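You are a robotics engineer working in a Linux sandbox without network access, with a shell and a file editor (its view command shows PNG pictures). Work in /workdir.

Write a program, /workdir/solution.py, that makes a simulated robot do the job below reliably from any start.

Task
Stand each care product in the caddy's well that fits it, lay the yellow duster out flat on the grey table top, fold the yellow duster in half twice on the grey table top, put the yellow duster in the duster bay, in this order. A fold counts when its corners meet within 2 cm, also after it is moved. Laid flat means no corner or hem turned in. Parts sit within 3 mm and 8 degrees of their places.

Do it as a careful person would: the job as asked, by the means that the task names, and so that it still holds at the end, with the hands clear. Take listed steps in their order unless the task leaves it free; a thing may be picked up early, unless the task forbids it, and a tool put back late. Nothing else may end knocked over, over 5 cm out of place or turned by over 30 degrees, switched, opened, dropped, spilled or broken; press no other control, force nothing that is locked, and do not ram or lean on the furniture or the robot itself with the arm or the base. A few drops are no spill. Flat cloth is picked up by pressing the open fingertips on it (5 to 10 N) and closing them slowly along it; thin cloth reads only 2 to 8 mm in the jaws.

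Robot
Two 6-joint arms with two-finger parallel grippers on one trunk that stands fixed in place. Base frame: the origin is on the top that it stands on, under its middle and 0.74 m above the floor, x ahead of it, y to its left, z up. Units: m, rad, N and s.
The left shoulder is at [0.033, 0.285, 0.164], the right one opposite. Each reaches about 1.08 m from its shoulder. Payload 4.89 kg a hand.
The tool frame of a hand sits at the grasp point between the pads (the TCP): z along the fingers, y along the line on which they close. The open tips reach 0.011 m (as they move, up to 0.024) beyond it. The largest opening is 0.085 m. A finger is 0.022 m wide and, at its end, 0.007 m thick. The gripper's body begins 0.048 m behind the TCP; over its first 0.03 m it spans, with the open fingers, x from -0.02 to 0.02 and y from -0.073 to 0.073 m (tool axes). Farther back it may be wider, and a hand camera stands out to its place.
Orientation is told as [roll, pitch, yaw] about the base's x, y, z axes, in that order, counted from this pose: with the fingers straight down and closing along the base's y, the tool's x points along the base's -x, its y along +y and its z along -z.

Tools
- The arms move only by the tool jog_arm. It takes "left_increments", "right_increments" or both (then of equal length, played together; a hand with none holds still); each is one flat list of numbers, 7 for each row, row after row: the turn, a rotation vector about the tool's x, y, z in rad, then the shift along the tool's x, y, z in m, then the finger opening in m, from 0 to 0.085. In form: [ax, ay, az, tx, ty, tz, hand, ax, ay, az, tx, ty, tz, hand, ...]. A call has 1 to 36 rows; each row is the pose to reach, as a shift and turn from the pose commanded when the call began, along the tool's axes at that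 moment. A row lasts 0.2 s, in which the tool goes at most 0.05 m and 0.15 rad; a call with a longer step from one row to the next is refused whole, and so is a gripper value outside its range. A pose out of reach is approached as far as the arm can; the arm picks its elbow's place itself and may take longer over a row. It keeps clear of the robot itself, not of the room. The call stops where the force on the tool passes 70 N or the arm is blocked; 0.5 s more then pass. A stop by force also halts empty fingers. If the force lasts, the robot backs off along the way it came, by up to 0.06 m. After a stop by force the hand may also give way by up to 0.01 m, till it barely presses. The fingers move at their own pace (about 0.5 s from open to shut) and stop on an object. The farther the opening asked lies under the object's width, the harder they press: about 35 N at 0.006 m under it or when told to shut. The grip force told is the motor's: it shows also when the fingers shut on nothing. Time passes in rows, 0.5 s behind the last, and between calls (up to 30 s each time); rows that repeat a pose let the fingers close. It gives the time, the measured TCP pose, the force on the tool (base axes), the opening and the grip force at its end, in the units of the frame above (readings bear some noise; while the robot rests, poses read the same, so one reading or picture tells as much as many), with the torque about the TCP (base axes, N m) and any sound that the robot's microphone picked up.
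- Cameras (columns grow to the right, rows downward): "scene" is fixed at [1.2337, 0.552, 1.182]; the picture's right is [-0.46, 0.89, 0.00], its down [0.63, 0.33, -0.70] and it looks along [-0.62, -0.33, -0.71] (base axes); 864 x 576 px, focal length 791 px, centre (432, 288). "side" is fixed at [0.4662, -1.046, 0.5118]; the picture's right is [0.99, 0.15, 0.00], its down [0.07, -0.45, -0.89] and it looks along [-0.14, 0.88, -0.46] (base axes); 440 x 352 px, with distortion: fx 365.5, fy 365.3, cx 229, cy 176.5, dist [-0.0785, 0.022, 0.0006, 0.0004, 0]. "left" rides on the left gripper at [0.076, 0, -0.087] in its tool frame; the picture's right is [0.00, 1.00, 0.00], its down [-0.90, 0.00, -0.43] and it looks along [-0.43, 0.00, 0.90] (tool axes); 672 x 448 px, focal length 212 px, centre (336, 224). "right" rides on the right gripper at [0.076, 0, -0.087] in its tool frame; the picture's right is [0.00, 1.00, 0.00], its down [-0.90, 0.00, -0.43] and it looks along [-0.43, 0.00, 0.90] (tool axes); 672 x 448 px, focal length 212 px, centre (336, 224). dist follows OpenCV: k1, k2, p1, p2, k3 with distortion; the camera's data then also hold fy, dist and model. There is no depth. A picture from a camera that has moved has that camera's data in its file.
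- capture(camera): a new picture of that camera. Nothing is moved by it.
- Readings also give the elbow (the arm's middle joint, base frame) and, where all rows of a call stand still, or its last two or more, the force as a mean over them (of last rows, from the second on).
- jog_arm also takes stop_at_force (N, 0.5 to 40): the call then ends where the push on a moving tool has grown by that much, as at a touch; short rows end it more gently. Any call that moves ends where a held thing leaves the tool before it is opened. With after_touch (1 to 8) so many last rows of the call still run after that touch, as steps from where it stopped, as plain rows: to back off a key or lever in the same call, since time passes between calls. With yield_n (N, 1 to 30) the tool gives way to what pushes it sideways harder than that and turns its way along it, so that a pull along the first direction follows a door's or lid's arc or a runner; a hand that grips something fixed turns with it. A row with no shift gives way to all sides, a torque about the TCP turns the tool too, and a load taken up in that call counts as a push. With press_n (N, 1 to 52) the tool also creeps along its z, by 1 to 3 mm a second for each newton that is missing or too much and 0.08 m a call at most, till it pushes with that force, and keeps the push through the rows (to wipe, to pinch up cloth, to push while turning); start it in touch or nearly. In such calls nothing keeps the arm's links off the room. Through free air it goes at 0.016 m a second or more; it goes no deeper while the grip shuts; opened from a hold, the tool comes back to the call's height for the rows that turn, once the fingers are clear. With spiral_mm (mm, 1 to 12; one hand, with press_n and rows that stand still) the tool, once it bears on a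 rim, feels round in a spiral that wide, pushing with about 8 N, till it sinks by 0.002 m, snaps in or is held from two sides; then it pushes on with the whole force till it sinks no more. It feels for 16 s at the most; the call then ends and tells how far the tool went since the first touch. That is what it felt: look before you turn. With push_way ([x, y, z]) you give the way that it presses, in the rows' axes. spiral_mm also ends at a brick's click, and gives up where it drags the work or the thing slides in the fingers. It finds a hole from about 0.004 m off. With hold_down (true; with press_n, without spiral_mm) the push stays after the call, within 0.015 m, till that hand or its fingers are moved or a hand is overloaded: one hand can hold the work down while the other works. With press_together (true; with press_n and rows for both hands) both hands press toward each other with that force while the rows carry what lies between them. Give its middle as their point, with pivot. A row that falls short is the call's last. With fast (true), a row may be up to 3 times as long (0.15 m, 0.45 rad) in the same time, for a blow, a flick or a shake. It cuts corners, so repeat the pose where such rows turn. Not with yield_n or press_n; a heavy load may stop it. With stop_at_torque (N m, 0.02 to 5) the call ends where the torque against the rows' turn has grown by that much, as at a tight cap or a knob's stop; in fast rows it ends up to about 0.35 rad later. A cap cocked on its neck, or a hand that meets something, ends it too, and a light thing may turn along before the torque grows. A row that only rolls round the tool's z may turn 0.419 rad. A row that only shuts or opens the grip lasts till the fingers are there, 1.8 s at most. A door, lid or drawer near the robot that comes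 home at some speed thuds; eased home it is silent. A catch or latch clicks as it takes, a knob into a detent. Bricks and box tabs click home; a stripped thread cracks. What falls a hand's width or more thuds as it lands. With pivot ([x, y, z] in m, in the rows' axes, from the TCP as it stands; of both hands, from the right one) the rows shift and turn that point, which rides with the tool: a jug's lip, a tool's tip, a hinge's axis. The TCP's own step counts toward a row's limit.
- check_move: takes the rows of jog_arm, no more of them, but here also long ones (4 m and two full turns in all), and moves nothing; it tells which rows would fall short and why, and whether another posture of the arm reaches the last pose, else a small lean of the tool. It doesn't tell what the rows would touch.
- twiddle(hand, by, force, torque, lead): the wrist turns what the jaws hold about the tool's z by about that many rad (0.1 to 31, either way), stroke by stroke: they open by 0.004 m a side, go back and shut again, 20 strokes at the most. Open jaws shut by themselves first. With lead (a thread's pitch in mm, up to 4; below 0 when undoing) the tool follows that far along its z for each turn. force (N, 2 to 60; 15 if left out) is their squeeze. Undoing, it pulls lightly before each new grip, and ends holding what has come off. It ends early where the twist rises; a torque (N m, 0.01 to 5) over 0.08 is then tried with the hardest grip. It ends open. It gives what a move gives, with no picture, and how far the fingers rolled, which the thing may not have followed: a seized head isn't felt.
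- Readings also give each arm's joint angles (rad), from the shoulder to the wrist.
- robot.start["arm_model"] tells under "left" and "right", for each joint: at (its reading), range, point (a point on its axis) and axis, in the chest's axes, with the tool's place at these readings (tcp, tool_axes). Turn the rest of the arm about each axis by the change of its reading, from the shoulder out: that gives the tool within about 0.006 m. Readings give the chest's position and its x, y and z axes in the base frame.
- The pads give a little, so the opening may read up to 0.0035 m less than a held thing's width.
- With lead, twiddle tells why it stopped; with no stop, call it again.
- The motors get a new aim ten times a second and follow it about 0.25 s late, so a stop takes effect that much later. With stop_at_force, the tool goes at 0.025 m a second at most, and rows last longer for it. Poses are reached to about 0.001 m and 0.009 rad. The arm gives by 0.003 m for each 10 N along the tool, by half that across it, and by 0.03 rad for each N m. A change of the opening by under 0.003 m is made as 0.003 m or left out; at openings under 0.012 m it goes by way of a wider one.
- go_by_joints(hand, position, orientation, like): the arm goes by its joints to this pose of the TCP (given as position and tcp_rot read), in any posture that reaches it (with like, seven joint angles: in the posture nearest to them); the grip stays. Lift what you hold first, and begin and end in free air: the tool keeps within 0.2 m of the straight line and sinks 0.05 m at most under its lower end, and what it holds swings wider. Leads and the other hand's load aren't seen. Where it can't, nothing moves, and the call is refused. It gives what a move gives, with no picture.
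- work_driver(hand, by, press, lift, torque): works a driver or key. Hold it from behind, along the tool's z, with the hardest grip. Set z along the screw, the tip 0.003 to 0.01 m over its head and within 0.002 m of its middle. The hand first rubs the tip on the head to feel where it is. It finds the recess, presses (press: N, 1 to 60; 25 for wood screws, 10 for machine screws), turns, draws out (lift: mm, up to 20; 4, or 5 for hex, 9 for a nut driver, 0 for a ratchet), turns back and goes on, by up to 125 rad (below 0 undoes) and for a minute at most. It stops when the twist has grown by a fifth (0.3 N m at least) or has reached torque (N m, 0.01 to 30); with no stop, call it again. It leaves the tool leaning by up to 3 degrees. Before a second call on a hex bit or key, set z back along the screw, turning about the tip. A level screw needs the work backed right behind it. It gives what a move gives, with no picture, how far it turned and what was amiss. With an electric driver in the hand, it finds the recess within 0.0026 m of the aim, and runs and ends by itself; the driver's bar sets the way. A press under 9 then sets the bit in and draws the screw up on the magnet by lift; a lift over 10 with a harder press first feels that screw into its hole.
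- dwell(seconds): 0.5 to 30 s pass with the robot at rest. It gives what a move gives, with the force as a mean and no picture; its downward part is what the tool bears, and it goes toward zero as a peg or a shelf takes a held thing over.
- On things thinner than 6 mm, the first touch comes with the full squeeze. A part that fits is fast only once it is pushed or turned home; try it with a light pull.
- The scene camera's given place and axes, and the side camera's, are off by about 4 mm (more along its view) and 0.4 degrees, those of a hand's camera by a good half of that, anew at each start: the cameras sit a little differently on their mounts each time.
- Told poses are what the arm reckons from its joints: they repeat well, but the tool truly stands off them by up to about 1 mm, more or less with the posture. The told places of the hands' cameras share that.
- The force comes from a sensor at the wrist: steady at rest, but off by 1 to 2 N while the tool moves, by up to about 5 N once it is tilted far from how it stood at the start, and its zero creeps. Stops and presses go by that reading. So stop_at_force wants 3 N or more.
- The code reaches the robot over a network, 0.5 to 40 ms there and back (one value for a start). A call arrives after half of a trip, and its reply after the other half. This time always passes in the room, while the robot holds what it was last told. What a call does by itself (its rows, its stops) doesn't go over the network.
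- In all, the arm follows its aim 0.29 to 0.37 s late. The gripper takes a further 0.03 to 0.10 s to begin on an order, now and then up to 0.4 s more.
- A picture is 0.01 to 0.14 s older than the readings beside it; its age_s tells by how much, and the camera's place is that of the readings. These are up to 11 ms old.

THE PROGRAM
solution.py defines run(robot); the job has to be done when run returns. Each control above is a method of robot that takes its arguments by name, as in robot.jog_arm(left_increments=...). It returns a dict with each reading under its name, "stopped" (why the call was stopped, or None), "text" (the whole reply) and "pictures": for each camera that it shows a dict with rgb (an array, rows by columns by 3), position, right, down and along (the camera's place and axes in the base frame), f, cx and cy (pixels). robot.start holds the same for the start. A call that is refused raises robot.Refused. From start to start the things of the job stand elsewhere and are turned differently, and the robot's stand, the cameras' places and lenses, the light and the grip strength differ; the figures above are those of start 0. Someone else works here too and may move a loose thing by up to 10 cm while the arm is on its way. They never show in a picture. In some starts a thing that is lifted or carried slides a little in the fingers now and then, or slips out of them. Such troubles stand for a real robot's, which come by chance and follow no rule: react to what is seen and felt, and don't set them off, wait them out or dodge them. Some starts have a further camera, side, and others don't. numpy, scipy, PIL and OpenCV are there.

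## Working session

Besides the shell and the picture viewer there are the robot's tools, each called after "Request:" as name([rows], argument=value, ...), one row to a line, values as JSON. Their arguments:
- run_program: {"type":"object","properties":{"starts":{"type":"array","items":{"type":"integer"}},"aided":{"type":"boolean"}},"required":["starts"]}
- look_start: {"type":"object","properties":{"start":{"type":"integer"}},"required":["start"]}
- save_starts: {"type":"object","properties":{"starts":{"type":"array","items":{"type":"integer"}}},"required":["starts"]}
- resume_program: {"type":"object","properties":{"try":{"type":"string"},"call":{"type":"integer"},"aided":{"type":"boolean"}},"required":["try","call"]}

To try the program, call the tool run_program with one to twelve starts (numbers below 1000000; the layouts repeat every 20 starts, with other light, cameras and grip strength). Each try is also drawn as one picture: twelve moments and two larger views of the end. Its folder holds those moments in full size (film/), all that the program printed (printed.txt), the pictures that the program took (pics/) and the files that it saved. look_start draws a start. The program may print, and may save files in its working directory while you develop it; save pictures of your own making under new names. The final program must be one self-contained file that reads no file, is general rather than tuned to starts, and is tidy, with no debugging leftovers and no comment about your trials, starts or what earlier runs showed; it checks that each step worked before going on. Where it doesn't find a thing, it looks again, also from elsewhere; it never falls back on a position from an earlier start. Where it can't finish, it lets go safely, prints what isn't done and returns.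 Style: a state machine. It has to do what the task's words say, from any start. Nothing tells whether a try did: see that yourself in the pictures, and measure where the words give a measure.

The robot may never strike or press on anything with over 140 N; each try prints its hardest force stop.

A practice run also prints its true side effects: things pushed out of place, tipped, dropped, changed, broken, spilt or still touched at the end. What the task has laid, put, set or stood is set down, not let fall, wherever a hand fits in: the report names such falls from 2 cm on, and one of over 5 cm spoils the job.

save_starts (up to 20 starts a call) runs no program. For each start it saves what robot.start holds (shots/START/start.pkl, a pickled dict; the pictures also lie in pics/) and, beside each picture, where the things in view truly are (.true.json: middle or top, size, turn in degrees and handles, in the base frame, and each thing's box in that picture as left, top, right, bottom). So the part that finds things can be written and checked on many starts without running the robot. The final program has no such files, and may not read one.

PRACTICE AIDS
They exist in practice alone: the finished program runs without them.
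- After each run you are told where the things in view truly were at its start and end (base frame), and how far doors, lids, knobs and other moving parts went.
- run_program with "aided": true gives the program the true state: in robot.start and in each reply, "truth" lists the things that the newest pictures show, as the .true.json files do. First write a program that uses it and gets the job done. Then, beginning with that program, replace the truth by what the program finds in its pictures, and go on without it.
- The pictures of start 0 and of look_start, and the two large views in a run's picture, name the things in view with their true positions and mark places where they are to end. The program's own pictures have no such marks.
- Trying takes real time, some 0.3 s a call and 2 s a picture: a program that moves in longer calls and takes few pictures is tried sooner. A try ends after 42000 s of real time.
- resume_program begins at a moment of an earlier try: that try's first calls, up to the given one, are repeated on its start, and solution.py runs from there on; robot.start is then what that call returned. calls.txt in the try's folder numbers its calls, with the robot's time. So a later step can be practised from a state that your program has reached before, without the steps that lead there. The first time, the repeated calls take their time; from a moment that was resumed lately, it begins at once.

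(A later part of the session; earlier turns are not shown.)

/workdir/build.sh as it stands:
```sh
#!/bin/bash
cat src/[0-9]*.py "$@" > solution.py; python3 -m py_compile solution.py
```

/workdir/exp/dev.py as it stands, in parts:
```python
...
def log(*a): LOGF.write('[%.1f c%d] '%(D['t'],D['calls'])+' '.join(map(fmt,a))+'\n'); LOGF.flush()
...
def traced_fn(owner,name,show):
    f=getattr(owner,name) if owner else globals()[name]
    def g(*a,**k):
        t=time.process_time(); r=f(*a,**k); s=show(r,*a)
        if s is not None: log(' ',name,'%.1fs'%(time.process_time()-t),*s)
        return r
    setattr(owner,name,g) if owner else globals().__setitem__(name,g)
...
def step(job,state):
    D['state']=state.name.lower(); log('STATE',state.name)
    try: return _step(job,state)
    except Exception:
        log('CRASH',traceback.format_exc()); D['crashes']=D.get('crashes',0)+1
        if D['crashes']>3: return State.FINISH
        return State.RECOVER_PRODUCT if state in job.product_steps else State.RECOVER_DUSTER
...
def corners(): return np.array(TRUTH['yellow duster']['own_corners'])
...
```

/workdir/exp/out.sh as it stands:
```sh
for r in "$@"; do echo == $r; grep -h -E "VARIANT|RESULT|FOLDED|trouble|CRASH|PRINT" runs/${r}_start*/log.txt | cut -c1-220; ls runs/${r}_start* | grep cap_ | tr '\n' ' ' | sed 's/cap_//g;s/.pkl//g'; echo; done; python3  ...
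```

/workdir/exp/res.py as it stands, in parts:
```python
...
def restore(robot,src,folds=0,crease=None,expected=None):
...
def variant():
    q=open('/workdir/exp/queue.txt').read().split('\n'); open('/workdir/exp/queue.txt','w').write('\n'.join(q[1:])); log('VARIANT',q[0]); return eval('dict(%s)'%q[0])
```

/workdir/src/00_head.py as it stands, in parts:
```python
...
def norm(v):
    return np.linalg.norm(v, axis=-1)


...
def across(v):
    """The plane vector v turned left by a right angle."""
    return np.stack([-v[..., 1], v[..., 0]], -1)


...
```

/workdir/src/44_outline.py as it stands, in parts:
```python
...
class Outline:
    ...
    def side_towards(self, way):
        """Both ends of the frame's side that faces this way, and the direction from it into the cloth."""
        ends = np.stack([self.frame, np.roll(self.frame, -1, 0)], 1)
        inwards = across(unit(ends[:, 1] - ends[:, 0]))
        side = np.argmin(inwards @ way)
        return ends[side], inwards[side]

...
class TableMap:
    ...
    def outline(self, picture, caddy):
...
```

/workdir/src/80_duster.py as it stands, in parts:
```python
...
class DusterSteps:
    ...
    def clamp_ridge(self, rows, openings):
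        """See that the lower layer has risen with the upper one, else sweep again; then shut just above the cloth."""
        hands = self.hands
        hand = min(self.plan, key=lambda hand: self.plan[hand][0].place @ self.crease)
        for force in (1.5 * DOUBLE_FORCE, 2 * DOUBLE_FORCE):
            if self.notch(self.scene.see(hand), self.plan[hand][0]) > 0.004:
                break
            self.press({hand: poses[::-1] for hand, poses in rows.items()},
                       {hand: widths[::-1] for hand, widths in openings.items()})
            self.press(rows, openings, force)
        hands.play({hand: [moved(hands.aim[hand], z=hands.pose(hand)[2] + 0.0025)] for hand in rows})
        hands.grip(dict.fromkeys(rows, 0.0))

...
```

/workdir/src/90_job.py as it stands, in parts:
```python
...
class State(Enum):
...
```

```bash
cd /workdir; cat src/44_outline.py; cat src/30_motion.py; cat src/00_head.py
```

```text
# ---------------------------------------------------------------- seeing the duster

SIDE = 0.32
MAP_CORNER, MAP_CELL, MAP_SHAPE = np.array([0.0, -0.66]), 0.0015, (440, 880)
MAP = MAP_CORNER + MAP_CELL * np.stack(np.indices(MAP_SHAPE), -1)


def disc(radius):
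    size = 2 * round(radius / MAP_CELL) + 1
    return cv2.getStructuringElement(cv2.MORPH_ELLIPSE, (size, size))


@dataclass
class Corner:
    """A corner of an outline with its two edges, as directions and straight lengths."""
    place: np.ndarray
    edges: np.ndarray
    lengths: np.ndarray

    @property
    def angle(self):
        return math.acos(np.clip(self.edges[0] @ self.edges[1], -1, 1))

    @property
    def inward(self):
        return unit(self.edges.sum(0))


class Outline:
    """The duster's outline on the table, counterclockwise in even steps."""
    STEP = 0.002

    def __init__(self, mask, unseen):
        contour = max(cv2.findContours(np.uint8(mask), cv2.RETR_EXTERNAL, cv2.CHAIN_APPROX_NONE)[0], key=len)
        cells = contour[:, 0, ::-1]
        line = ndimage.gaussian_filter1d(MAP_CORNER + MAP_CELL * cells, 1.0, axis=0, mode="wrap")
        line = np.vstack([line, line[:1]])
        way = np.concatenate([[0], np.cumsum(norm(np.diff(line, axis=0)))])
        steps = np.arange(0, way[-1], self.STEP)
        self.points = np.stack([np.interp(steps, way, line[:, k]) for k in range(2)], -1)
        if dot(across(self.points), np.roll(self.points, -1, 0)).sum() < 0:
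            self.points = self.points[::-1]
        self.area = mask.sum() * MAP_CELL ** 2
        self.middle = MAP[mask].mean(0)
        self.cut = cv2.dilate(np.uint8(unseen), disc(0.004))[tuple(cells.T)].mean()
        self.corners = self.find_corners()

    def run(self, index, first, last):
        """The points from first to last (m) along the outline, counted from one of them."""
        steps = np.arange(round(abs(first) / self.STEP), round(abs(last) / self.STEP) + 1)
        return self.points[(index + int(np.sign(last)) * steps) % len(self.points)]

    def edge(self, index, way):
        """The straight edge that leaves a point: a point on it, its direction and its length."""
        near = self.run(index, 0.008, way * 0.04)
        heading = unit(near[-4:].mean(0) - near[:4].mean(0))
        points = self.run(index, 0.0, way * 1.6 * SIDE)
        chords = unit(points[5:] - points[0])
        bulge = np.tril(np.abs(across(chords) @ (points[5:] - points[0]).T)).max(1)
        bent = np.flatnonzero(bulge > 0.004 + 0.035 * norm(points[5:] - points[0]))
        end = points[5:][bent[0] - 1 if len(bent) else -1]
        return near.mean(0), heading, norm(end - points[0])

    def find_corners(self):
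        reach = round(0.016 / self.STEP)
        ahead, behind = (np.roll(self.points, k, 0) - self.points for k in (-reach, reach))
        bend = wrap(bearing(ahead) - bearing(-behind))
        peaks = (bend == ndimage.maximum_filter1d(bend, 2 * reach + 1, mode="wrap")) & (bend > 0.5)
        corners = []
        for index in np.flatnonzero(peaks):
            (a, u, m), (b, v, n) = self.edge(index, 1), self.edge(index, -1)
            place = self.points[index]
            if abs(across(u) @ v) > 0.5:
                crossing = a + u * (across(b - a) @ v) / (across(u) @ v)
                place = crossing if norm(crossing - place) < 0.006 else place
            corners.append(Corner(place, np.array([u, v]), np.array([m, n])))
        return corners

    def distance(self, points):
        """How far points lie outside the outline."""
        contour = np.float32(self.points)
        return np.array([-cv2.pointPolygonTest(contour, (float(x), float(y)), True) for x, y in points])

    def inward(self, point):
        """The direction from a point of the outline into the cloth."""
        around = direction(np.arange(36) * math.pi / 18)
        return unit(around[self.distance(point + 0.04 * around) < 0].sum(0) + 0.01 * (self.middle - point))

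    @cached_property
    def frame(self):
        """The corners, counterclockwise, between the four straight lines that follow the outline best."""
        corners = cv2.boxPoints(cv2.minAreaRect(np.float32(self.points))).astype(float)
        if across(corners[1] - corners[0]) @ (corners[2] - corners[1]) < 0:
            corners = corners[::-1]
        normals, offsets = [], []
        for a, b in zip(corners, np.roll(corners, -1, 0)):
            along, inside = np.array([unit(b - a), across(unit(b - a))]) @ (self.points - (a + b) / 2).T
            near = (np.abs(along) < 0.4 * norm(b - a)) & (inside < 0.04)
            slope, offset = np.polyfit(along[near], inside[near], 1) if near.sum() > 20 else (0.0, 0.0)
            normals.append(across(unit(b - a)) - np.clip(slope, -0.3, 0.3) * unit(b - a))
            offsets.append(normals[-1] @ (a + b) / 2 + offset)
        return np.array([np.linalg.solve([normals[i - 1], normals[i]], [offsets[i - 1], offsets[i]]) for i in range(4)])

    @property
    def sides(self):
        return norm(np.roll(self.frame, -1, 0) - self.frame)

    def side_towards(self, way):
        """Both ends of the frame's side that faces this way, and the direction from it into the cloth."""
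        ends = np.stack([self.frame, np.roll(self.frame, -1, 0)], 1)
        inwards = across(unit(ends[:, 1] - ends[:, 0]))
        side = np.argmin(inwards @ way)
        return ends[side], inwards[side]

    @property
    def dent(self):
        """How far the cloth falls short of its frame, as it does at a turned-in corner."""
        return self.distance(np.linspace(self.frame, np.roll(self.frame, -1, 0), 20).reshape(-1, 2)).max()


class TableMap:
    """Finds the duster from above, and remembers the yellow paint marks that it must ignore."""

    def __init__(self):
        self.marks = np.zeros(MAP_SHAPE, bool)

    @staticmethod
    def yellow(picture, caddy, points):
        """Which of these points look like the duster, and which are in view."""
        over_caddy = caddy.footprint(points) < 0.015
        pixels = picture.project(at_height(points, np.where(over_caddy, BAY_FLOOR + 0.004, 0.002)))
        colour = sampled(picture.colour, pixels)
        seen = picture.sees(pixels) & (norm(points - caddy.to_base((-0.02, 0, 0))[:2]) > 0.07)
        return seen & (yellowness(colour) > np.where(over_caddy, 0.38, 0.29)) & (colour[..., 0] > 0.3), seen

    def outline(self, picture, caddy):
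        yellow, seen = self.yellow(picture, caddy, MAP)
        yellow = cv2.morphologyEx(np.uint8(yellow), cv2.MORPH_OPEN, disc(0.0015)) > 0
        labels, count = ndimage.label(yellow & ~self.marks)
        sizes = np.bincount(labels.ravel())[1:]
        if not count or sizes.max() * MAP_CELL ** 2 < 0.008:
            return None
        cloth = ndimage.binary_fill_holes(labels == 1 + sizes.argmax())
        apart = seen & (cv2.dilate(np.uint8(cloth), disc(0.02)) == 0) & (caddy.footprint(MAP) > 0.015)
        self.marks[apart] = cv2.dilate(np.uint8(yellow & apart), disc(0.003))[apart] > 0
        cloth |= yellow & self.marks & (cv2.morphologyEx(np.uint8(cloth), cv2.MORPH_CLOSE, disc(0.12)) > 0)
        return Outline(cloth, ~seen)


# ---------------------------------------------------------------- moving

ROWS_PER_CALL, ROW_SHIFT, ROW_TURN = 36, 0.045, 0.135
OWN_MARGIN, ARMS_MARGIN = 0.012, 0.02
GIVE_PER_NEWTON = 0.0003
PARKING = {"left": make_pose([[0.50, 0.50, 0.40]]),
           "right": make_pose([[0.50, -0.50, 0.40], [0.53, -0.42, 0.40], [0.56, -0.34, 0.40], [0.58, -0.26, 0.40]])}


def row_count(a, b, step=ROW_SHIFT):
    turn = Rotation.from_matrix(tool_axes(a).T @ tool_axes(b)).magnitude()
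    turn = max(turn, norm(b[3:] - a[3:]))
    return max(1, math.ceil(norm(b[:3] - a[:3]) / step - 1e-6), math.ceil(turn / ROW_TURN))


def traced(poses, step=ROW_SHIFT):
    """All rows along straight lines through these poses, the first included."""
    lines = [np.linspace(a, b, row_count(a, b, step) + 1)[1:] for a, b in zip(poses, poses[1:])]
    return np.concatenate([np.asarray(poses[:1], float)] + lines)


class Hands:
    """Drives the two hands and keeps track of what they were told."""

    def __init__(self, robot):
        self.robot = robot
        self.arm = {hand: Arm(robot.start, hand) for hand in HANDS}
        self.reading = dict(robot.start)
        self.aim = {hand: self.pose(hand) for hand in HANDS}
        self.opening = {hand: min(self.width(hand), OPEN) for hand in HANDS}
        self.parked = {hand: PARKING[hand][0] for hand in HANDS}
        self.load = dict.fromkeys(HANDS)
        self.out_of_reach = []

    def pose(self, hand):
        roll, pitch, yaw = self.reading[f"{hand}_tcp_rot"]
        return self.arm[hand].unwound(make_pose(self.reading[f"{hand}_position"], yaw, pitch, roll))

    def width(self, hand):
        return self.reading[f"{hand}_width"]

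    def body(self, hand, pose=None):
        return self.arm[hand].body(self.aim[hand] if pose is None else pose, self.opening[hand])

    def call(self, name, **arguments):
        try:
            reply = getattr(self.robot, name)(**arguments)
        except self.robot.Refused as refusal:
            raise Trouble(f"{name} was refused: {refusal}") from refusal
        self.reading.update(reply)
        return reply

    def increments(self, hand, poses, openings):
        axes = tool_axes(self.aim[hand])
        turns = Rotation.from_matrix(axes.T @ tool_axes(poses)).as_rotvec()
        shifts = (poses[:, :3] - self.aim[hand][:3]) @ axes
        return np.column_stack([turns, shifts, np.clip(openings, 0, OPEN)]).ravel().tolist()

    def play(self, rows, openings=None, **options):
        """Play rows of poses for one hand or both; tells why they stopped, or None."""
        count = len(next(iter(rows.values())))
        openings = {hand: np.broadcast_to((openings or {}).get(hand, self.opening[hand]), count)
                    for hand in rows}
        for first in range(0, count, ROWS_PER_CALL):
            part = slice(first, first + ROWS_PER_CALL)
            lists = {f"{hand}_increments": self.increments(hand, np.asarray(poses[part]), openings[hand][part])
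                     for hand, poses in rows.items()}
            stopped = self.call("jog_arm", **lists, **options)["stopped"]
            for hand, poses in rows.items():
                self.aim[hand], self.opening[hand] = np.array(poses[part][-1]), float(openings[hand][part][-1])
                self.follow(hand, 0.0 if stopped or "press_n" in options else 0.006)
                push = options.get("press_n", 0.0) * tool_axes(self.aim[hand]) @ options.get("push_way", UP)
                self.aim[hand][:3] += GIVE_PER_NEWTON * push
            if stopped:
                return stopped
        return None

    def follow(self, hand, tolerance):
        """Take the aim from the readings where the rows no longer tell it."""
        pose = self.pose(hand)
        if norm(pose[3:] - self.aim[hand][3:]) > 0.03:
            self.aim[hand] = pose
        elif norm(pose[:3] - self.aim[hand][:3]) >= tolerance:
            self.aim[hand][:3] = pose[:3]

    def move(self, paths, step=ROW_SHIFT, openings=None, **options):
        """Go through lists of poses, the hands in step; tells why it stopped, or None."""
        paths = {hand: [self.aim[hand], *np.reshape(path, (-1, 6))] for hand, path in paths.items()}
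        rows = {hand: [] for hand in paths}
        for leg in range(1, max(map(len, paths.values()))):
            ends = {hand: (path[min(leg, len(path)) - 1], path[min(leg, len(path) - 1)])
                    for hand, path in paths.items()}
            count = max(row_count(a, b, step) for a, b in ends.values())
            for hand, (a, b) in ends.items():
                rows[hand] += list(np.linspace(a, b, count + 1)[1:])
        return self.play(rows, openings, **options)

    def go(self, paths, step=ROW_SHIFT, openings=None):
        """A move through free air, which has to arrive."""
        stopped = self.move(paths, step, openings)
        if stopped:
            raise Trouble(stopped)
        for hand, path in paths.items():
            goal = np.reshape(path, (-1, 6))[-1]
            if norm(self.pose(hand)[:3] - goal[:3]) > 0.012 or norm(self.pose(hand)[3:] - goal[3:]) > 0.06:
                self.out_of_reach.append((hand, goal))
                raise Trouble(f"the {hand} hand fell short")

    def grip(self, openings):
        return self.play({hand: [self.aim[hand]] for hand in openings}, openings)

    def open_to(self, openings):
        if any(abs(opening - self.opening[hand]) > 0.002 for hand, opening in openings.items()):
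            self.grip(openings)

    def rise(self, height):
        """Draw each hand that is lower straight up to this height."""
        for hand in HANDS:
            if self.aim[hand][2] < height - 0.005:
                self.move({hand: moved(self.aim[hand], z=height)})

    def reachable(self, hand, poses):
        """Which poses are not like one that this hand has fallen short of."""
        fine = np.ones(poses.shape[:-1], bool)
        for goal in (goal for tried, goal in self.out_of_reach if tried == hand):
            off = poses - goal
            fine &= (norm(off[..., :3]) > 0.04) | (np.abs(off[..., 3]) > 0.45) | (norm(off[..., 4:]) > 0.12)
        return fine

    def gap(self, hand, poses, opening, things, other=None):
        """The room that each pose leaves; below zero it must not be used."""
        body = self.arm[hand].body(poses, opening)
        balls = whole(body)
        gaps = [own_gap(body) - OWN_MARGIN, room_gap(balls, things),
                ball_gap(balls, whole(self.body(OTHER[hand], other))) - ARMS_MARGIN]
        if self.load[hand] is not None:
            gaps.append(room_gap(carried(self.load[hand], poses), things))
        return np.minimum.reduce(gaps)

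    def route(self, hand, goal, things, lowest=0.0):
        """The shortest of a few simple ways to a pose that keeps clear, or None."""
        start, ways = self.aim[hand], [[goal]]
        for z in (0.0, 0.16, 0.22, 0.32, 0.42):
            z = max(z, start[2], goal[2], lowest)
            first, last = moved(start, z=z), moved(goal, z=z)
            ways.append([first, last, goal])
            for x, share in itertools.product((0.36, 0.48), (0.15, 0.5, 0.85)):
                via = first + share * (last - first)
                via[0] = max(via[0], x)
                ways += [[via, goal], [first, via, last, goal]]
        ends = self.gap(hand, np.array([start, goal]), self.opening[hand], things)
        for way in sorted(ways, key=lambda way: len(traced([start] + way))):
            poses = traced([start] + way, 0.02)
            travelled = np.minimum(norm(poses[:, :2] - start[:2]), norm(poses[:, :2] - goal[:2]))
            needed = np.minimum(0.012, min(ends[0], max(ends[1], 0.0)) - 0.001 + 0.3 * travelled)
            if poses[travelled > 0.001, 2].min(initial=1.0) >= lowest - 1e-6:
                if (self.gap(hand, poses, self.opening[hand], things) >= needed).all():
                    return way
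        return None

    def travel(self, hand, goal, things, opening=None, lowest=0.0):
        goal = self.arm[hand].unwound(goal)
        way = self.route(hand, goal, things, lowest)
        if way is None:
            self.out_of_reach.append((hand, goal))
            raise Trouble(f"no clear way for the {hand} hand")
        self.go({hand: way}, openings=None if opening is None else {hand: opening})

    def choose_parking(self, things):
        for hand, poses in PARKING.items():
            gaps = room_gap(whole(self.body(hand, poses)), things)
            self.parked[hand] = poses[np.argmax(np.minimum(gaps, 0.015))]

    def arrange(self, goals, things, openings=None, lowest=0.0):
        """Bring the hands to these poses and park a hand that has none: together if that is clear, else in turn."""
        goals = {hand: self.arm[hand].unwound(goals.get(hand, self.parked[hand])) for hand in HANDS}
        openings = {hand: (openings or {}).get(hand, OPEN) for hand in HANDS}
        count = max(row_count(self.aim[hand], goals[hand], 0.02) for hand in HANDS)
        lines = {hand: np.linspace(self.aim[hand], goals[hand], count + 1) for hand in HANDS}
        gaps = [self.gap(hand, lines[hand], max(openings[hand], self.opening[hand]), things, lines[OTHER[hand]])
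                for hand in HANDS]
        if np.min(gaps) > 0.008 and min(line[:, 2].min() for line in lines.values()) >= lowest:
            self.go(goals, openings=openings)
            return
        self.open_to({hand: min(openings[hand], self.opening[hand]) for hand in HANDS})
        waiting = [hand for hand in HANDS if norm(self.aim[hand] - goals[hand]) > 0.005]
        if len(waiting) == 2 and all(self.route(hand, goals[hand], things, lowest) is None for hand in HANDS):
            for hand in sorted(HANDS, key=lambda hand: self.route(hand, self.parked[hand], things, lowest) is None):
                self.travel(hand, self.parked[hand], things, lowest=lowest)
        waiting.sort(key=lambda hand: (self.route(hand, goals[hand], things, lowest) is None, -goals[hand][2]))
        for hand in waiting:
            self.travel(hand, goals[hand], things, openings[hand], lowest)
        self.open_to(openings)


"""Stand seven care products in their wells, then spread, fold and stow a duster.

The job is a state machine (class Job, at the end). Below it lie a model of the
two arms, a motion layer, and the picture analysis for caddy, products and cloth.

A pose is the array [x, y, z, yaw, pitch, roll] of a hand's grasp point in the
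base frame. Its yaw is not wrapped: it stays within half a turn of the arm's
heading, so that a straight line between two poses never winds up the wrist.
"""
import itertools
import math
import time
from collections import Counter, deque
from dataclasses import dataclass, replace
from enum import Enum, auto
from functools import cached_property

import cv2
import numpy as np
from scipy import ndimage
from scipy.spatial.transform import Rotation

HANDS = ("left", "right")
OTHER = {"left": "right", "right": "left"}
UP = np.array([0.0, 0.0, 1.0])
OPEN = 0.085


class Trouble(Exception):
    """A step has not worked; the state machine decides how to go on."""


def norm(v):
    return np.linalg.norm(v, axis=-1)


def unit(v):
    v = np.asarray(v, float)
    return v / np.maximum(norm(v), 1e-9)[..., None]


def dot(a, b):
    return (a * b).sum(-1)


def wrap(angle, period=2 * math.pi):
    return (angle + period / 2) % period - period / 2


def bearing(v):
    v = np.asarray(v)
    return np.arctan2(v[..., 1], v[..., 0])


def direction(angle):
    return np.stack([np.cos(angle), np.sin(angle)], -1)


def across(v):
    """The plane vector v turned left by a right angle."""
    return np.stack([-v[..., 1], v[..., 0]], -1)


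def at_height(xy, z):
    xy = np.asarray(xy, float)[..., :2]
    return np.concatenate([xy, np.broadcast_to(z, xy.shape[:-1])[..., None]], -1)
```

```bash
cd /workdir; sed -i 's/self.plan\[hand\]\[0\]) > 0.004:/self.plan[hand][0]) > 0.0035:/' src/80_duster.py
cat > exp/x19.py <<'EOF'
def stack(s,tag):
    k=corners(); c=k.mean(0)[:2]; o=s.outline; u=-o.side_towards(s.crease)[1]; n=across(u)*np.sign((c-o.middle)@across(u))
    order=np.argsort(k[:,2]); a=k[order,:2]@u; b=k[order,:2]@n
    log('RESULT STACK',tag,'order',order,'along',((a-a[1:3].mean())*1000).round(),'side',((b-b.mean())*1000).round(),'z',(k[order,2]*1000).round(),'gap',round(1000*norm(k[:,None]-k).max()),'sides',(o.sides*1000).round(),'dent',round(o.dent*1000))
traced_fn(DusterSteps,'notch',lambda r,*a:('RESULT',float(r)))
def run(robot):
    global V
    V=variant(); globals().update({k:v for k,v in V.items() if k.isupper()})
    globals()['FOLD_WAYS']=(0,(((1,0),V.get('bow',.9),0),))
    restore(robot,'016_start4',1,(1,0),np.array([.365,0.])); s=JOB.duster
    st=JOB.step(State.INSPECT)
    if V.get('off'):
        s.outline.frame=s.outline.frame+np.array(V['off'])
    st=JOB.step(st); st=JOB.step(st); log('RESULT calls',D['calls']); stack(s,'table')
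    if V.get('stow'):
        st=JOB.step(State.STOW); st=JOB.step(st); stack(s,'bay'); log('RESULT',st)
EOF
printf "stow=1\noff=(0,.005)\noff=(0,-.005)\n" > exp/queue.txt; ./build.sh exp/dev.py exp/res.py exp/x19.py
```

```text
(no output)
```

Request:
resume_program(try="018_start4", call=251, aided=true)

```text
start 4: the program ran to its end; ended at 498 s after 32 calls; force stops 0; side effects: none; picture: runs/071_start4/film.png
truly, at the start (base frame, m): oak oil bottle middle [0.12, -0.176, 0.053], turned -69.0 degrees; touch-up paint pot middle [0.313, -0.306, 0.03], turned 118.0 degrees; wax brush middle [0.2, -0.114, 0.053], turned 82.0 degrees; scratch pen middle [0.252, -0.201, 0.038], turned 115.0 degrees; beeswax tin middle [0.453, -0.138, 0.022], turned -169.0 degrees; glue bottle middle [0.37, -0.071, 0.044], turned 171.0 degrees; wax filler stick middle [0.487, -0.249, 0.03], turned 126.0 degrees; yellow duster middle [0.343, 0.08, 0.019], its own corners [[0.348, -0.016, 0.001], [0.301, 0.112, 0.004], [0.386, 0.199, 0.001], [0.392, 0.011, 0.001]], 28% lying open; grey table top top [0.25, 0.1, 0.0], turned 90.0 degrees; duster bay top [0.442, 0.43, 0.006], turned 90.0 degrees; oak caddy middle [0.385, 0.43, 0.017], turned 90.0 degrees
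truly, at the end (base frame, m): oak oil bottle middle [0.251, 0.35, 0.059], turned -68.0 degrees; touch-up paint pot middle [0.254, 0.507, 0.036], turned 88.0 degrees; wax brush middle [0.243, 0.404, 0.059], turned 172.0 degrees; scratch pen middle [0.243, 0.449, 0.044], turned 85.0 degrees; beeswax tin middle [0.301, 0.43, 0.028], turned -168.0 degrees; glue bottle middle [0.311, 0.356, 0.05], turned 169.0 degrees; wax filler stick middle [0.312, 0.504, 0.036], turned 90.0 degrees; yellow duster middle [0.437, 0.425, 0.011], its own corners [[0.505, 0.331, 0.007], [0.495, 0.332, 0.007], [0.522, 0.359, 0.007], [0.512, 0.353, 0.012]], 27% lying open; grey table top top [0.25, 0.1, 0.0], turned 90.0 degrees; duster bay top [0.442, 0.43, 0.006], turned 90.0 degrees; oak caddy middle [0.385, 0.43, 0.017], turned 90.0 degrees
The fold is not true, so the duster is opened again.
```

```bash
cd /workdir; bash exp/out.sh 071; cut -c1-200 runs/071_start4/log.txt | tail -62
```

```text
== 071
[0.0 c0] VARIANT stow=1
[443.4 c2] FOLDED? 1 True gap 4 [[0.25, 165.5, -1.25], [0.25, -162.5, -1.25], [0.25, -165.5, 0.75], [-0.75, 162.5, 1.75]]
[454.6 c7]   notch 0.0s RESULT 0.01
[461.4 c11] RESULT fold 1 pinched w [4.8, 4.1] gap 289 [[1, -18, 0], [-5, 21, 0], [-13, 32, -1], [0, -20, -1]]
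[465.2 c13] RESULT fold 1 hanging w [3.2, 4.1] gap 30 [[-8, 0, 18], [12, 8, 22], [10, -11, 40], [-14, 2, 28]]
[468.3 c16] RESULT fold 1 laid w [2.7, 3.6] gap 35 [[-9, 2, 2], [-7, 10, 1], [20, -13, 1], [-5, 2, 4]]
[474.9 c20] FOLDED? 2 True gap 36 [[-9.5, 1.25, 0.0], [-7.5, 9.25, -1.0], [20.5, -12.75, -1.0], [-3.5, 2.25, 2.0]]
[474.9 c20] PRINT The fold is not true, so the duster is opened again.
[474.9 c20] RESULT calls 20
[474.9 c20] RESULT STACK table order [1, 2, 0, 3] along [-12.0, 15.0, -15.0, -8.0] side [-10.0, 14.0, -2.0, -2.0] z [1.0, 1.0, 2.0, 4.0] gap 36 sides [178.0, 175.0, 165.0, 167.0] dent 13
[485.9 c26] RESULT stow 0 hanging w [2.0] gap 16 [[-12, -1, 1], [-12, 8, 1], [22, -9, 1], [3, 3, 5]]
[492.4 c28] RESULT stow 0 laid w [2.0] gap 13 [[-3, -12, 7], [-13, -12, 7], [14, 15, 7], [4, 9, 12]]
[497.8 c32] RESULT STACK bay order [0, 1, 2, 3] along [-14.0, -13.0, 13.0, 7.0] side [-4.0, -14.0, 14.0, 4.0] z [7.0, 7.0, 7.0, 12.0] gap 38 sides [165.0, 163.0, 192.0, 165.0] dent 14
[497.8 c32] RESULT State.HANG
001_inspect 002_fold 003_fold 004_fold_pinched 005_fold_pinched 006_fold_hanging 007_fold_laid 008_fold_laid 009_inspect 010_stow 011_stow_hanging 012_stow_laid 013_inspect 
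071_start4   w 2.0 along [-7 20 -9 -3] side [ 10 -14   2   2] z [1 1 2 4] gap 36 -> along [-12  15 -13   9] side [ 13 -14   3  -4] z [ 7  7  7 12] gap 38
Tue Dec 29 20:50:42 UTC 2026
       -0.00516504]), 'right': array([-0.00060992, -0.00045757, -0.00153412,  0.00057245,  0.00019976,
       -0.00030067])}
[442.4 c0] STATE INSPECT
[443.4 c1]   jog 1   l [0.5002, 0.5004, 0.4, 0.005, -0.001, -0.002] w 0.0852 F [-0.7, -0.5, 0.2] r [0.3822, -0.0005, 0.3085, -0.003, 0.002, 0.0] w 0.0852 F [1.5, -0.4, 0.3]
[443.4 c2]   cap 1 right inspect
[443.4 c2]   find 0.4s area 0.536 cut 0.00 sides [332.0, 165.0, 331.0, 162.0] dent 3 corners [[[0.287, -0.168], 90], [[0.45, -0.164], 92], [[0.447, 0.167], 87], [[0.283, 0.165], 90]] TRUE 0.5 0.007 [[
[443.4 c2] FOLDED? 1 True gap 4 [[0.25, 165.5, -1.25], [0.25, -162.5, -1.25], [0.25, -165.5, 0.75], [-0.75, 162.5, 1.75]]
[443.4 c2] STATE FOLD
[443.4 c2]   best_plan 0.1s [[right, [0.3078, -0.0012], [-0.0095, 1.0], 0.3, [0.3006, -0.0013, 0.0266, 0.0095, -0.3, 0.0], [0.4451, -0.0631, 0.0311, 1.5708, -0.3, 0.9]], [left, [0.4252, -0.0001], [-0.
[449.7 c3]   jog 24   l [0.4337, 0.0003, 0.0958, -3.129, -0.305, -0.002] w 0.0503 F [-0.3, 0.4, -0.2] r [0.3014, -0.0018, 0.0963, 0.009, -0.302, 0.0] w 0.0503 F [0.2, 0.5, 0.8]
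[449.7 c4]   cap 2 right fold
[449.7 c4]   changed 0.0s 0.0
[451.1 c5]   jog 2   l [0.4327, 0.0009, 0.0255, -3.129, -0.302, 0.0] w 0.0503 F [0.0, 0.1, 0.4] r [0.3025, -0.0014, 0.026, 0.009, -0.3, 0.0] w 0.0503 F [1.2, -0.3, 0.9]
[454.6 c6]   jog 11 {'press_n': 12.0, 'push_way': [0.29552020666133955, 0.0, 0.9553364891256059]}  l [0.435, -0.0, 0.0278, -3.131, -0.298, 0.003] w 0.0151 F [-0.6, -0.3, 12.7] r [0.3022, -0.0012, 0.02
[454.6 c7]   cap 3 right fold
[454.6 c7]   notch 0.0s RESULT 0.01
[455.7 c8]   jog 1   l [0.4332, 0.0006, 0.0286, -3.13, -0.302, 0.0] w 0.0136 F [0.0, -0.2, 0.1] r [0.3017, -0.0023, 0.0287, 0.009, -0.304, 0.002] w 0.0136 F [1.3, 0.7, 0.1]
[461.4 c9]   jog 1   l [0.4333, 0.0004, 0.0287, -3.13, -0.302, 0.0] w 0.0041 F [0.2, -0.4, -0.4] r [0.3017, -0.0023, 0.029, 0.009, -0.304, 0.002] w 0.0048 F [1.0, 0.6, 0.3]
[461.4 c10]   cap 4 right fold_pinched
[461.4 c11]   cap 5 left fold_pinched
[461.4 c11] RESULT fold 1 pinched w [4.8, 4.1] gap 289 [[1, -18, 0], [-5, 21, 0], [-13, 32, -1], [0, -20, -1]]
[465.2 c12]   jog 15   l [0.1847, 0.0656, 0.1954, -1.571, -0.297, 0.002] w 0.0041 F [0.2, 1.5, -0.9] r [0.1849, -0.067, 0.195, 1.572, -0.3, -0.002] w 0.0032 F [0.4, -0.2, 0.5]
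[465.2 c12]   draw_taut 0.0s [[0.0, 0.0, 0.0], [0.0, 0.0, 0.0]]
[465.2 c13]   cap 6 scene fold_hanging
[465.2 c13] RESULT fold 1 hanging w [3.2, 4.1] gap 30 [[-8, 0, 18], [12, 8, 22], [10, -11, 40], [-14, 2, 28]]
[468.3 c14]   jog 12   l [0.4432, 0.0636, 0.0299, -1.569, -0.3, -0.899] w 0.0036 F [-1.0, 1.6, -0.3] r [0.4442, -0.0631, 0.0297, 1.571, -0.302, 0.897] w 0.0027 F [1.0, -0.4, 2.9]
[468.3 c15]   cap 7 right fold_laid
[468.3 c16]   cap 8 left fold_laid
[468.3 c16] RESULT fold 1 laid w [2.7, 3.6] gap 35 [[-9, 2, 2], [-7, 10, 1], [20, -13, 1], [-5, 2, 4]]
[469.9 c17]   jog 4   l [0.4431, 0.0635, 0.0297, -1.569, -0.3, -0.899] w 0.0204 F [-1.1, 2.0, -0.2] r [0.4442, -0.0633, 0.0296, 1.571, -0.302, 0.897] w 0.0196 F [1.0, -1.5, 2.2]
[471.2 c18]   jog 3   l [0.5057, 0.0784, 0.0777, -1.569, -0.3, -0.897] w 0.0204 F [-1.0, 2.1, -0.9] r [0.5069, -0.0781, 0.0774, 1.571, -0.302, 0.897] w 0.0196 F [1.2, -0.4, 2.0]
[471.2 c18] STATE INSPECT
[474.9 c19]   jog 15   l [0.4968, 0.5, 0.4001, 0.005, -0.002, 0.001] w 0.0852 F [0.2, -0.1, -0.1] r [0.4227, -0.0012, 0.2283, 0.002, -0.002, 0.0] w 0.0852 F [1.3, -0.5, 0.4]
[474.9 c20]   cap 9 right inspect
[474.9 c20]   find 0.4s area 0.290 cut 0.00 sides [178.0, 175.0, 165.0, 167.0] dent 13 corners [[[0.278, -0.09], 118], [[0.311, -0.105], 159], [[0.453, -0.088], 90], [[0.444, 0.076], 91], [[0.271, 0.0
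[474.9 c20] FOLDED? 2 True gap 36 [[-9.5, 1.25, 0.0], [-7.5, 9.25, -1.0], [20.5, -12.75, -1.0], [-3.5, 2.25, 2.0]]
[474.9 c20] PRINT The fold is not true, so the duster is opened again.
[474.9 c20] RESULT calls 20
[474.9 c20] RESULT STACK table order [1, 2, 0, 3] along [-12.0, 15.0, -15.0, -8.0] side [-10.0, 14.0, -2.0, -2.0] z [1.0, 1.0, 2.0, 4.0] gap 36 sides [178.0, 175.0, 165.0, 167.0] dent 13
[474.9 c20] STATE STOW
[474.9 c20]   best_plan 0.1s [[left, [0.4233, -0.0071], [-0.9978, -0.0665], 0.0, [0.4233, -0.0071, 0.0244, -1.5042, 0.0, -0.0], [0.442, 0.5067, 0.0382, 0.002, 0.0, -0.15]]]
[479.2 c21]   jog 14   l [0.4379, -0.0055, 0.093, -1.503, 0.0, 0.004] w 0.0325 F [0.2, 0.5, -0.3] r [0.4997, -0.5008, 0.3991, 0.002, 0.004, 0.003] w 0.0852 F [1.1, 0.1, 0.6]
[479.2 c22]   cap 10 left stow
[479.2 c22]   changed 0.0s 0.0278
[480.7 c23]   jog 2   l [0.4412, -0.0053, 0.0283, -1.503, 0.003, -0.157] w 0.0325 F [0.4, 0.0, 0.3]
[483.6 c24]   jog 11 {'press_n': 10.0, 'push_way': [0.0, 0.15625, 0.9877175393299442]}  l [0.431, -0.0061, 0.0253, -1.502, 0.002, -0.298] w 0.002 F [3.1, -0.1, 8.4]
[485.9 c25]   jog 8   l [0.4767, 0.0065, 0.0831, -1.007, 0.0, 0.0] w 0.002 F [-0.4, 0.3, -0.6]
[485.9 c26]   cap 11 scene stow_hanging
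[485.9 c26] RESULT stow 0 hanging w [2.0] gap 16 [[-12, -1, 1], [-12, 8, 1], [22, -9, 1], [3, 3, 5]]
[492.4 c27]   jog 29   l [0.4395, 0.5065, 0.0388, 0.005, 0.005, -0.145] w 0.002 F [0.2, 0.6, -0.6]
[492.4 c28]   cap 12 left stow_laid
[492.4 c28] RESULT stow 0 laid w [2.0] gap 13 [[-3, -12, 7], [-13, -12, 7], [14, 15, 7], [4, 9, 12]]
[494.4 c29]   jog 4   l [0.4396, 0.5066, 0.0388, 0.007, -0.002, -0.148] w 0.0201 F [0.0, 0.7, -0.7]
[495.7 c30]   jog 3   l [0.4392, 0.519, 0.1182, 0.007, -0.004, -0.147] w 0.0201 F [0.1, 0.8, -0.9]
[495.7 c30] STATE INSPECT
[497.8 c31]   jog 7   l [0.4442, 0.4761, 0.3884, 0.002, -0.003, 0.002] w 0.0852 F [-0.1, 0.0, -0.6] r [0.4999, -0.5004, 0.399, 0.002, 0.005, 0.001] w 0.0852 F [1.0, 0.0, 0.3]
[497.8 c32]   cap 13 left inspect
[497.8 c32]   find 0.4s area 0.286 cut 0.00 sides [165.0, 163.0, 192.0, 165.0] dent 14 corners [[[0.355, 0.35], 98], [[0.504, 0.332], 118], [[0.521, 0.368], 149], [[0.517, 0.518], 93], [[0.358, 0.514]
[497.8 c32]   lies_flat 0.0s False
[497.8 c32]   next_to_unfold 0.0s HANG [2.014, 2.5768, 2.8508]
[497.8 c32] RESULT STACK bay order [0, 1, 2, 3] along [-14.0, -13.0, 13.0, 7.0] side [-4.0, -14.0, 14.0, 4.0] z [7.0, 7.0, 7.0, 12.0] gap 38 sides [165.0, 163.0, 192.0, 165.0] dent 14
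[497.8 c32] RESULT State.HANG
```

```bash
cd /workdir; cat exp/zl.py | head -30; python3 exp/zl.py 3 071_start4:3,4,5,7,8
```

```text
cat: exp/zl.py: No such file or directory
python3.13: can't open file '/workdir/exp/zl.py': [Errno 2] No such file or directory
```

View /workdir/v/g.png

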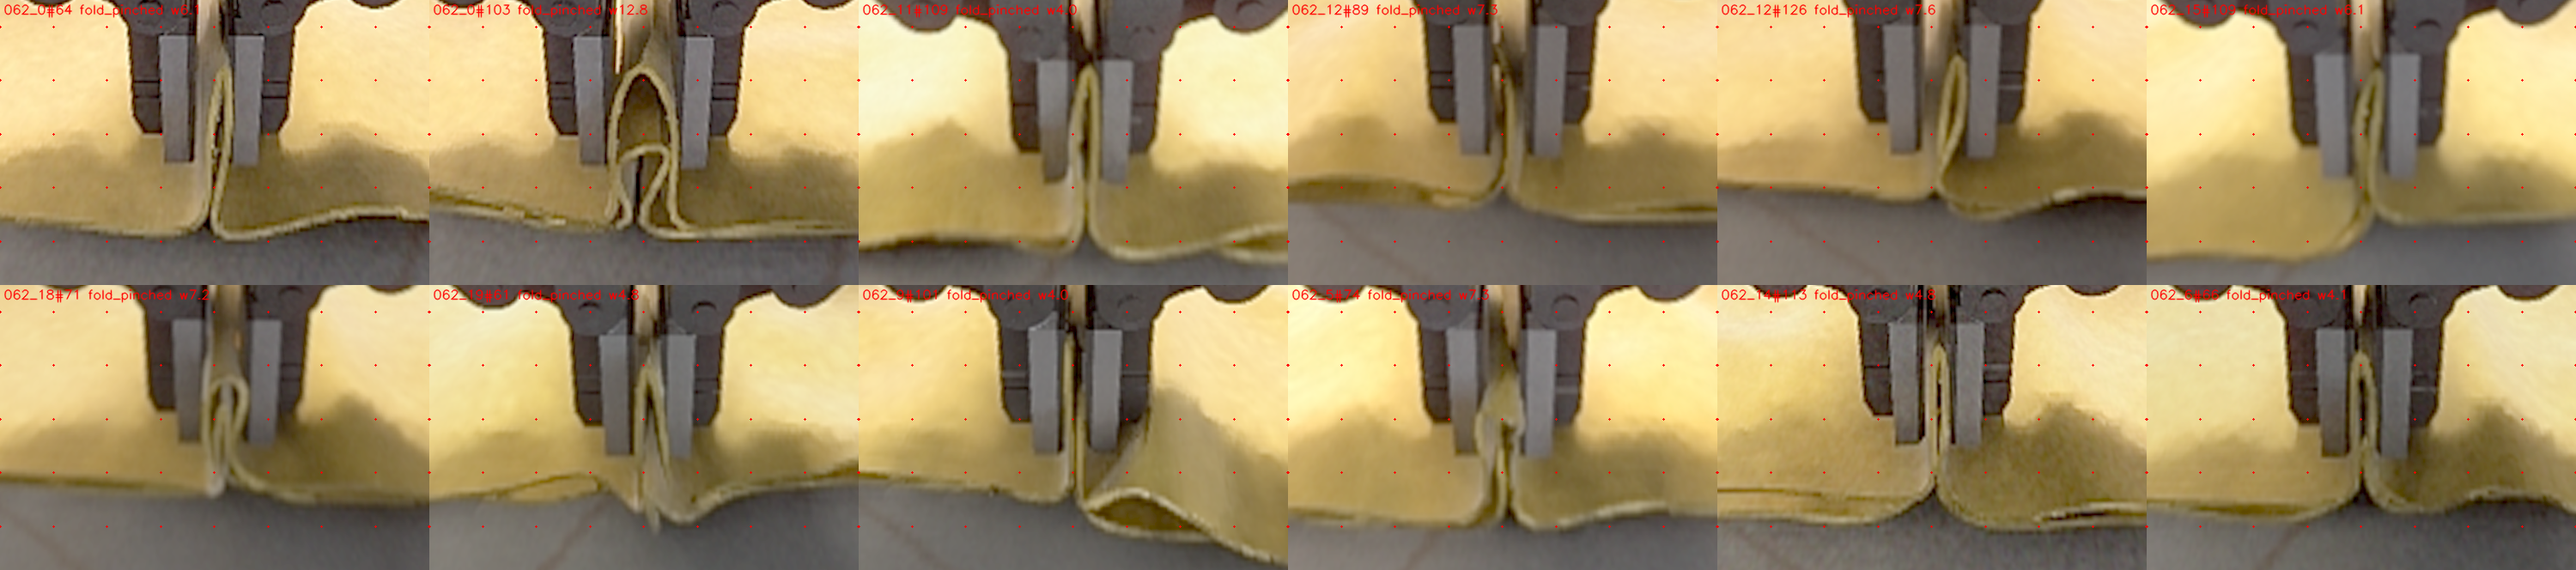

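```bash
cd /workdir; ls *.py; python3 zl.py 3 071_start4:3,4,5,7,8
```

```text
caps.py
close.py
corners.py
lint.py
looks.py
seq.py
show.py
solution.py
tools.py
vt.py
xs.py
xs2.py
zc.py
zf.py
zg.py
zk.py
zl.py
zp.py
zq.py
zs.py
zt.pyTraceback (most recent call last):
  File "/workdir/zl.py", line 8, in <module>
    f=glob.glob('runs/%s/cap_%03d_*.pkl'%(run.replace('_','_start'),int(n)))[0]; c=pickle.load(open(f,'rb')); c['rgb']=cv2.imdecode(c['png'],1)[:,:,::-1].copy(); p=c['poses'][c['cam']]
      ~~~~~~~~~~~~~~~~~~~~~~~~~~~~~~~~~~~~~~~~~~~~~~~~~~~~~~~~~~~~~~~~~~~~~~^^^
IndexError: list index out of range
```

View /workdir/v/g.png

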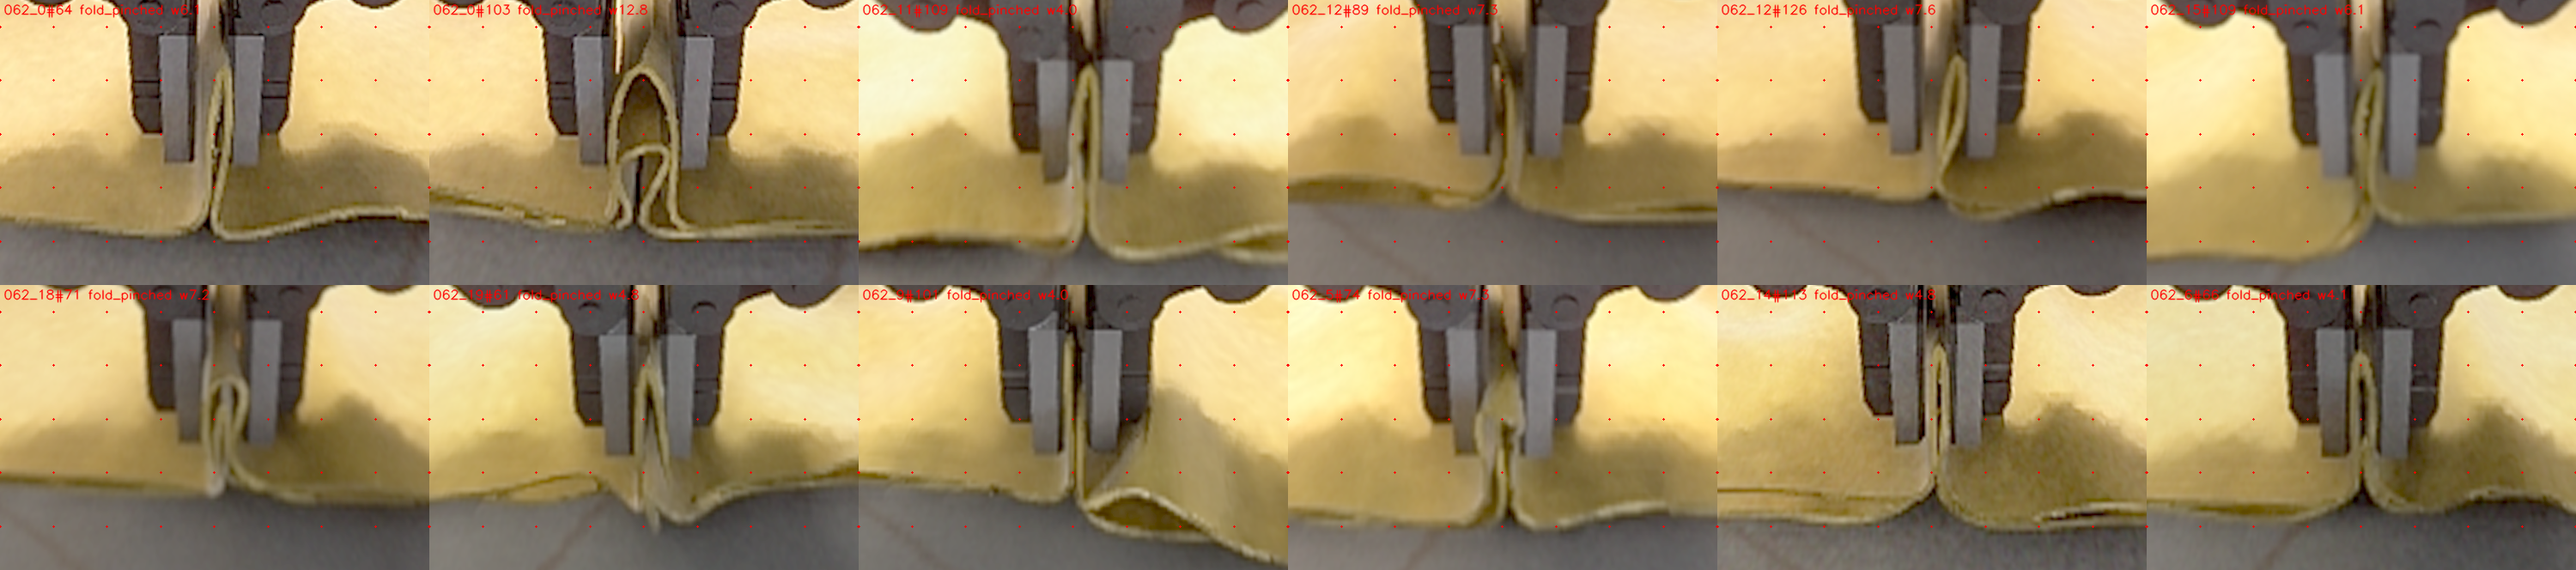

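```bash
cd /workdir; python3 zl.py 3 071_4:3,4,5,7,8 && echo ok; cat zl.py; cat zk.py
```

```text
ok
"""zl.py run_start:cap ... : the plane of the cloth's edge in front of the fingers, to scale (grid 10 mm)"""
import pickle,glob,cv2,numpy as np,sys,tools
from scipy.spatial.transform import Rotation
ims=[];lab=[];res=.00016
for spec in sys.argv[2:]:
    run,ns=spec.split(':')
    for n in ns.split(','):
        f=glob.glob('runs/%s/cap_%03d_*.pkl'%(run.replace('_','_start'),int(n)))[0]; c=pickle.load(open(f,'rb')); c['rgb']=cv2.imdecode(c['png'],1)[:,:,::-1].copy(); p=c['poses'][c['cam']]
        A=Rotation.from_euler('ZYX',p[3:]).as_matrix()@np.diag([-1,1,-1.]); tip=p[:3]+.0245*A[:,2]; y=A[:,1]*[1,1,0]; y/=np.linalg.norm(y); x=np.cross(y,[0,0,-1.]); o=tip*[1,1,0]+.021*x
        s=np.arange(-.04,.04,res); z=np.arange(.045,-.008,-res); P=o+s[None,:,None]*y+z[:,None,None]*np.array([0,0,1.]); uv=tools.proj(c,P).astype('f4')
        g=cv2.remap(c['rgb'],uv[...,0],uv[...,1],cv2.INTER_CUBIC); g=(255*(g/255.)**.5).astype('u1')
        for a in range(-40,41,10):
            for b in range(0,41,10): cv2.circle(g,(int((a/1000+.04)/res),int((.045-b/1000)/res)),1,(255,0,0),-1)
        ims.append(g); lab.append(spec.split(':')[0]+'#'+n+' '+c['tag']+' w%.1f'%(1000*c['widths'][c['cam']]))
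tools.grid(ims,int(sys.argv[1]),'v/g.png',lab)
"""zk.py cols res half run_start:cap ... : top views to scale with true corners"""
import pickle,glob,cv2,numpy as np,sys,tools
ims=[];lab=[];res=float(sys.argv[2]);half=float(sys.argv[3])
for spec in sys.argv[4:]:
    run,ns=spec.split(':')
    for n in ns.split(','):
        f=glob.glob('runs/%s/cap_%03d_*.pkl'%(run.replace('_','_start'),int(n)))[0]; c=pickle.load(open(f,'rb')); c['rgb']=cv2.imdecode(c['png'],1)[:,:,::-1].copy()
        d=c['truth']['yellow duster']; K=np.array(d['own_corners']); o=np.array(d['centre'])
        s=np.arange(-half,half,res); P=np.stack(np.broadcast_arrays(o[0]-s[:,None],o[1]-s[None,:],.002),-1); uv=tools.proj(c,P).astype('f4')
        g=cv2.remap(c['rgb'],uv[...,0],uv[...,1],cv2.INTER_CUBIC)
        for i,k in enumerate(K):
            p=(int((o[1]-k[1]+half)/res),int((o[0]-k[0]+half)/res)); cv2.circle(g,p,2,(255,0,0),-1); cv2.putText(g,'%d:%d'%(i,k[2]*1000),(p[0]+4,p[1]+12*(i%2)),0,.35,(0,0,255))
        ims.append(g); lab.append(run+'#'+n)
tools.grid(ims,int(sys.argv[1]),'v/g.png',lab)
```

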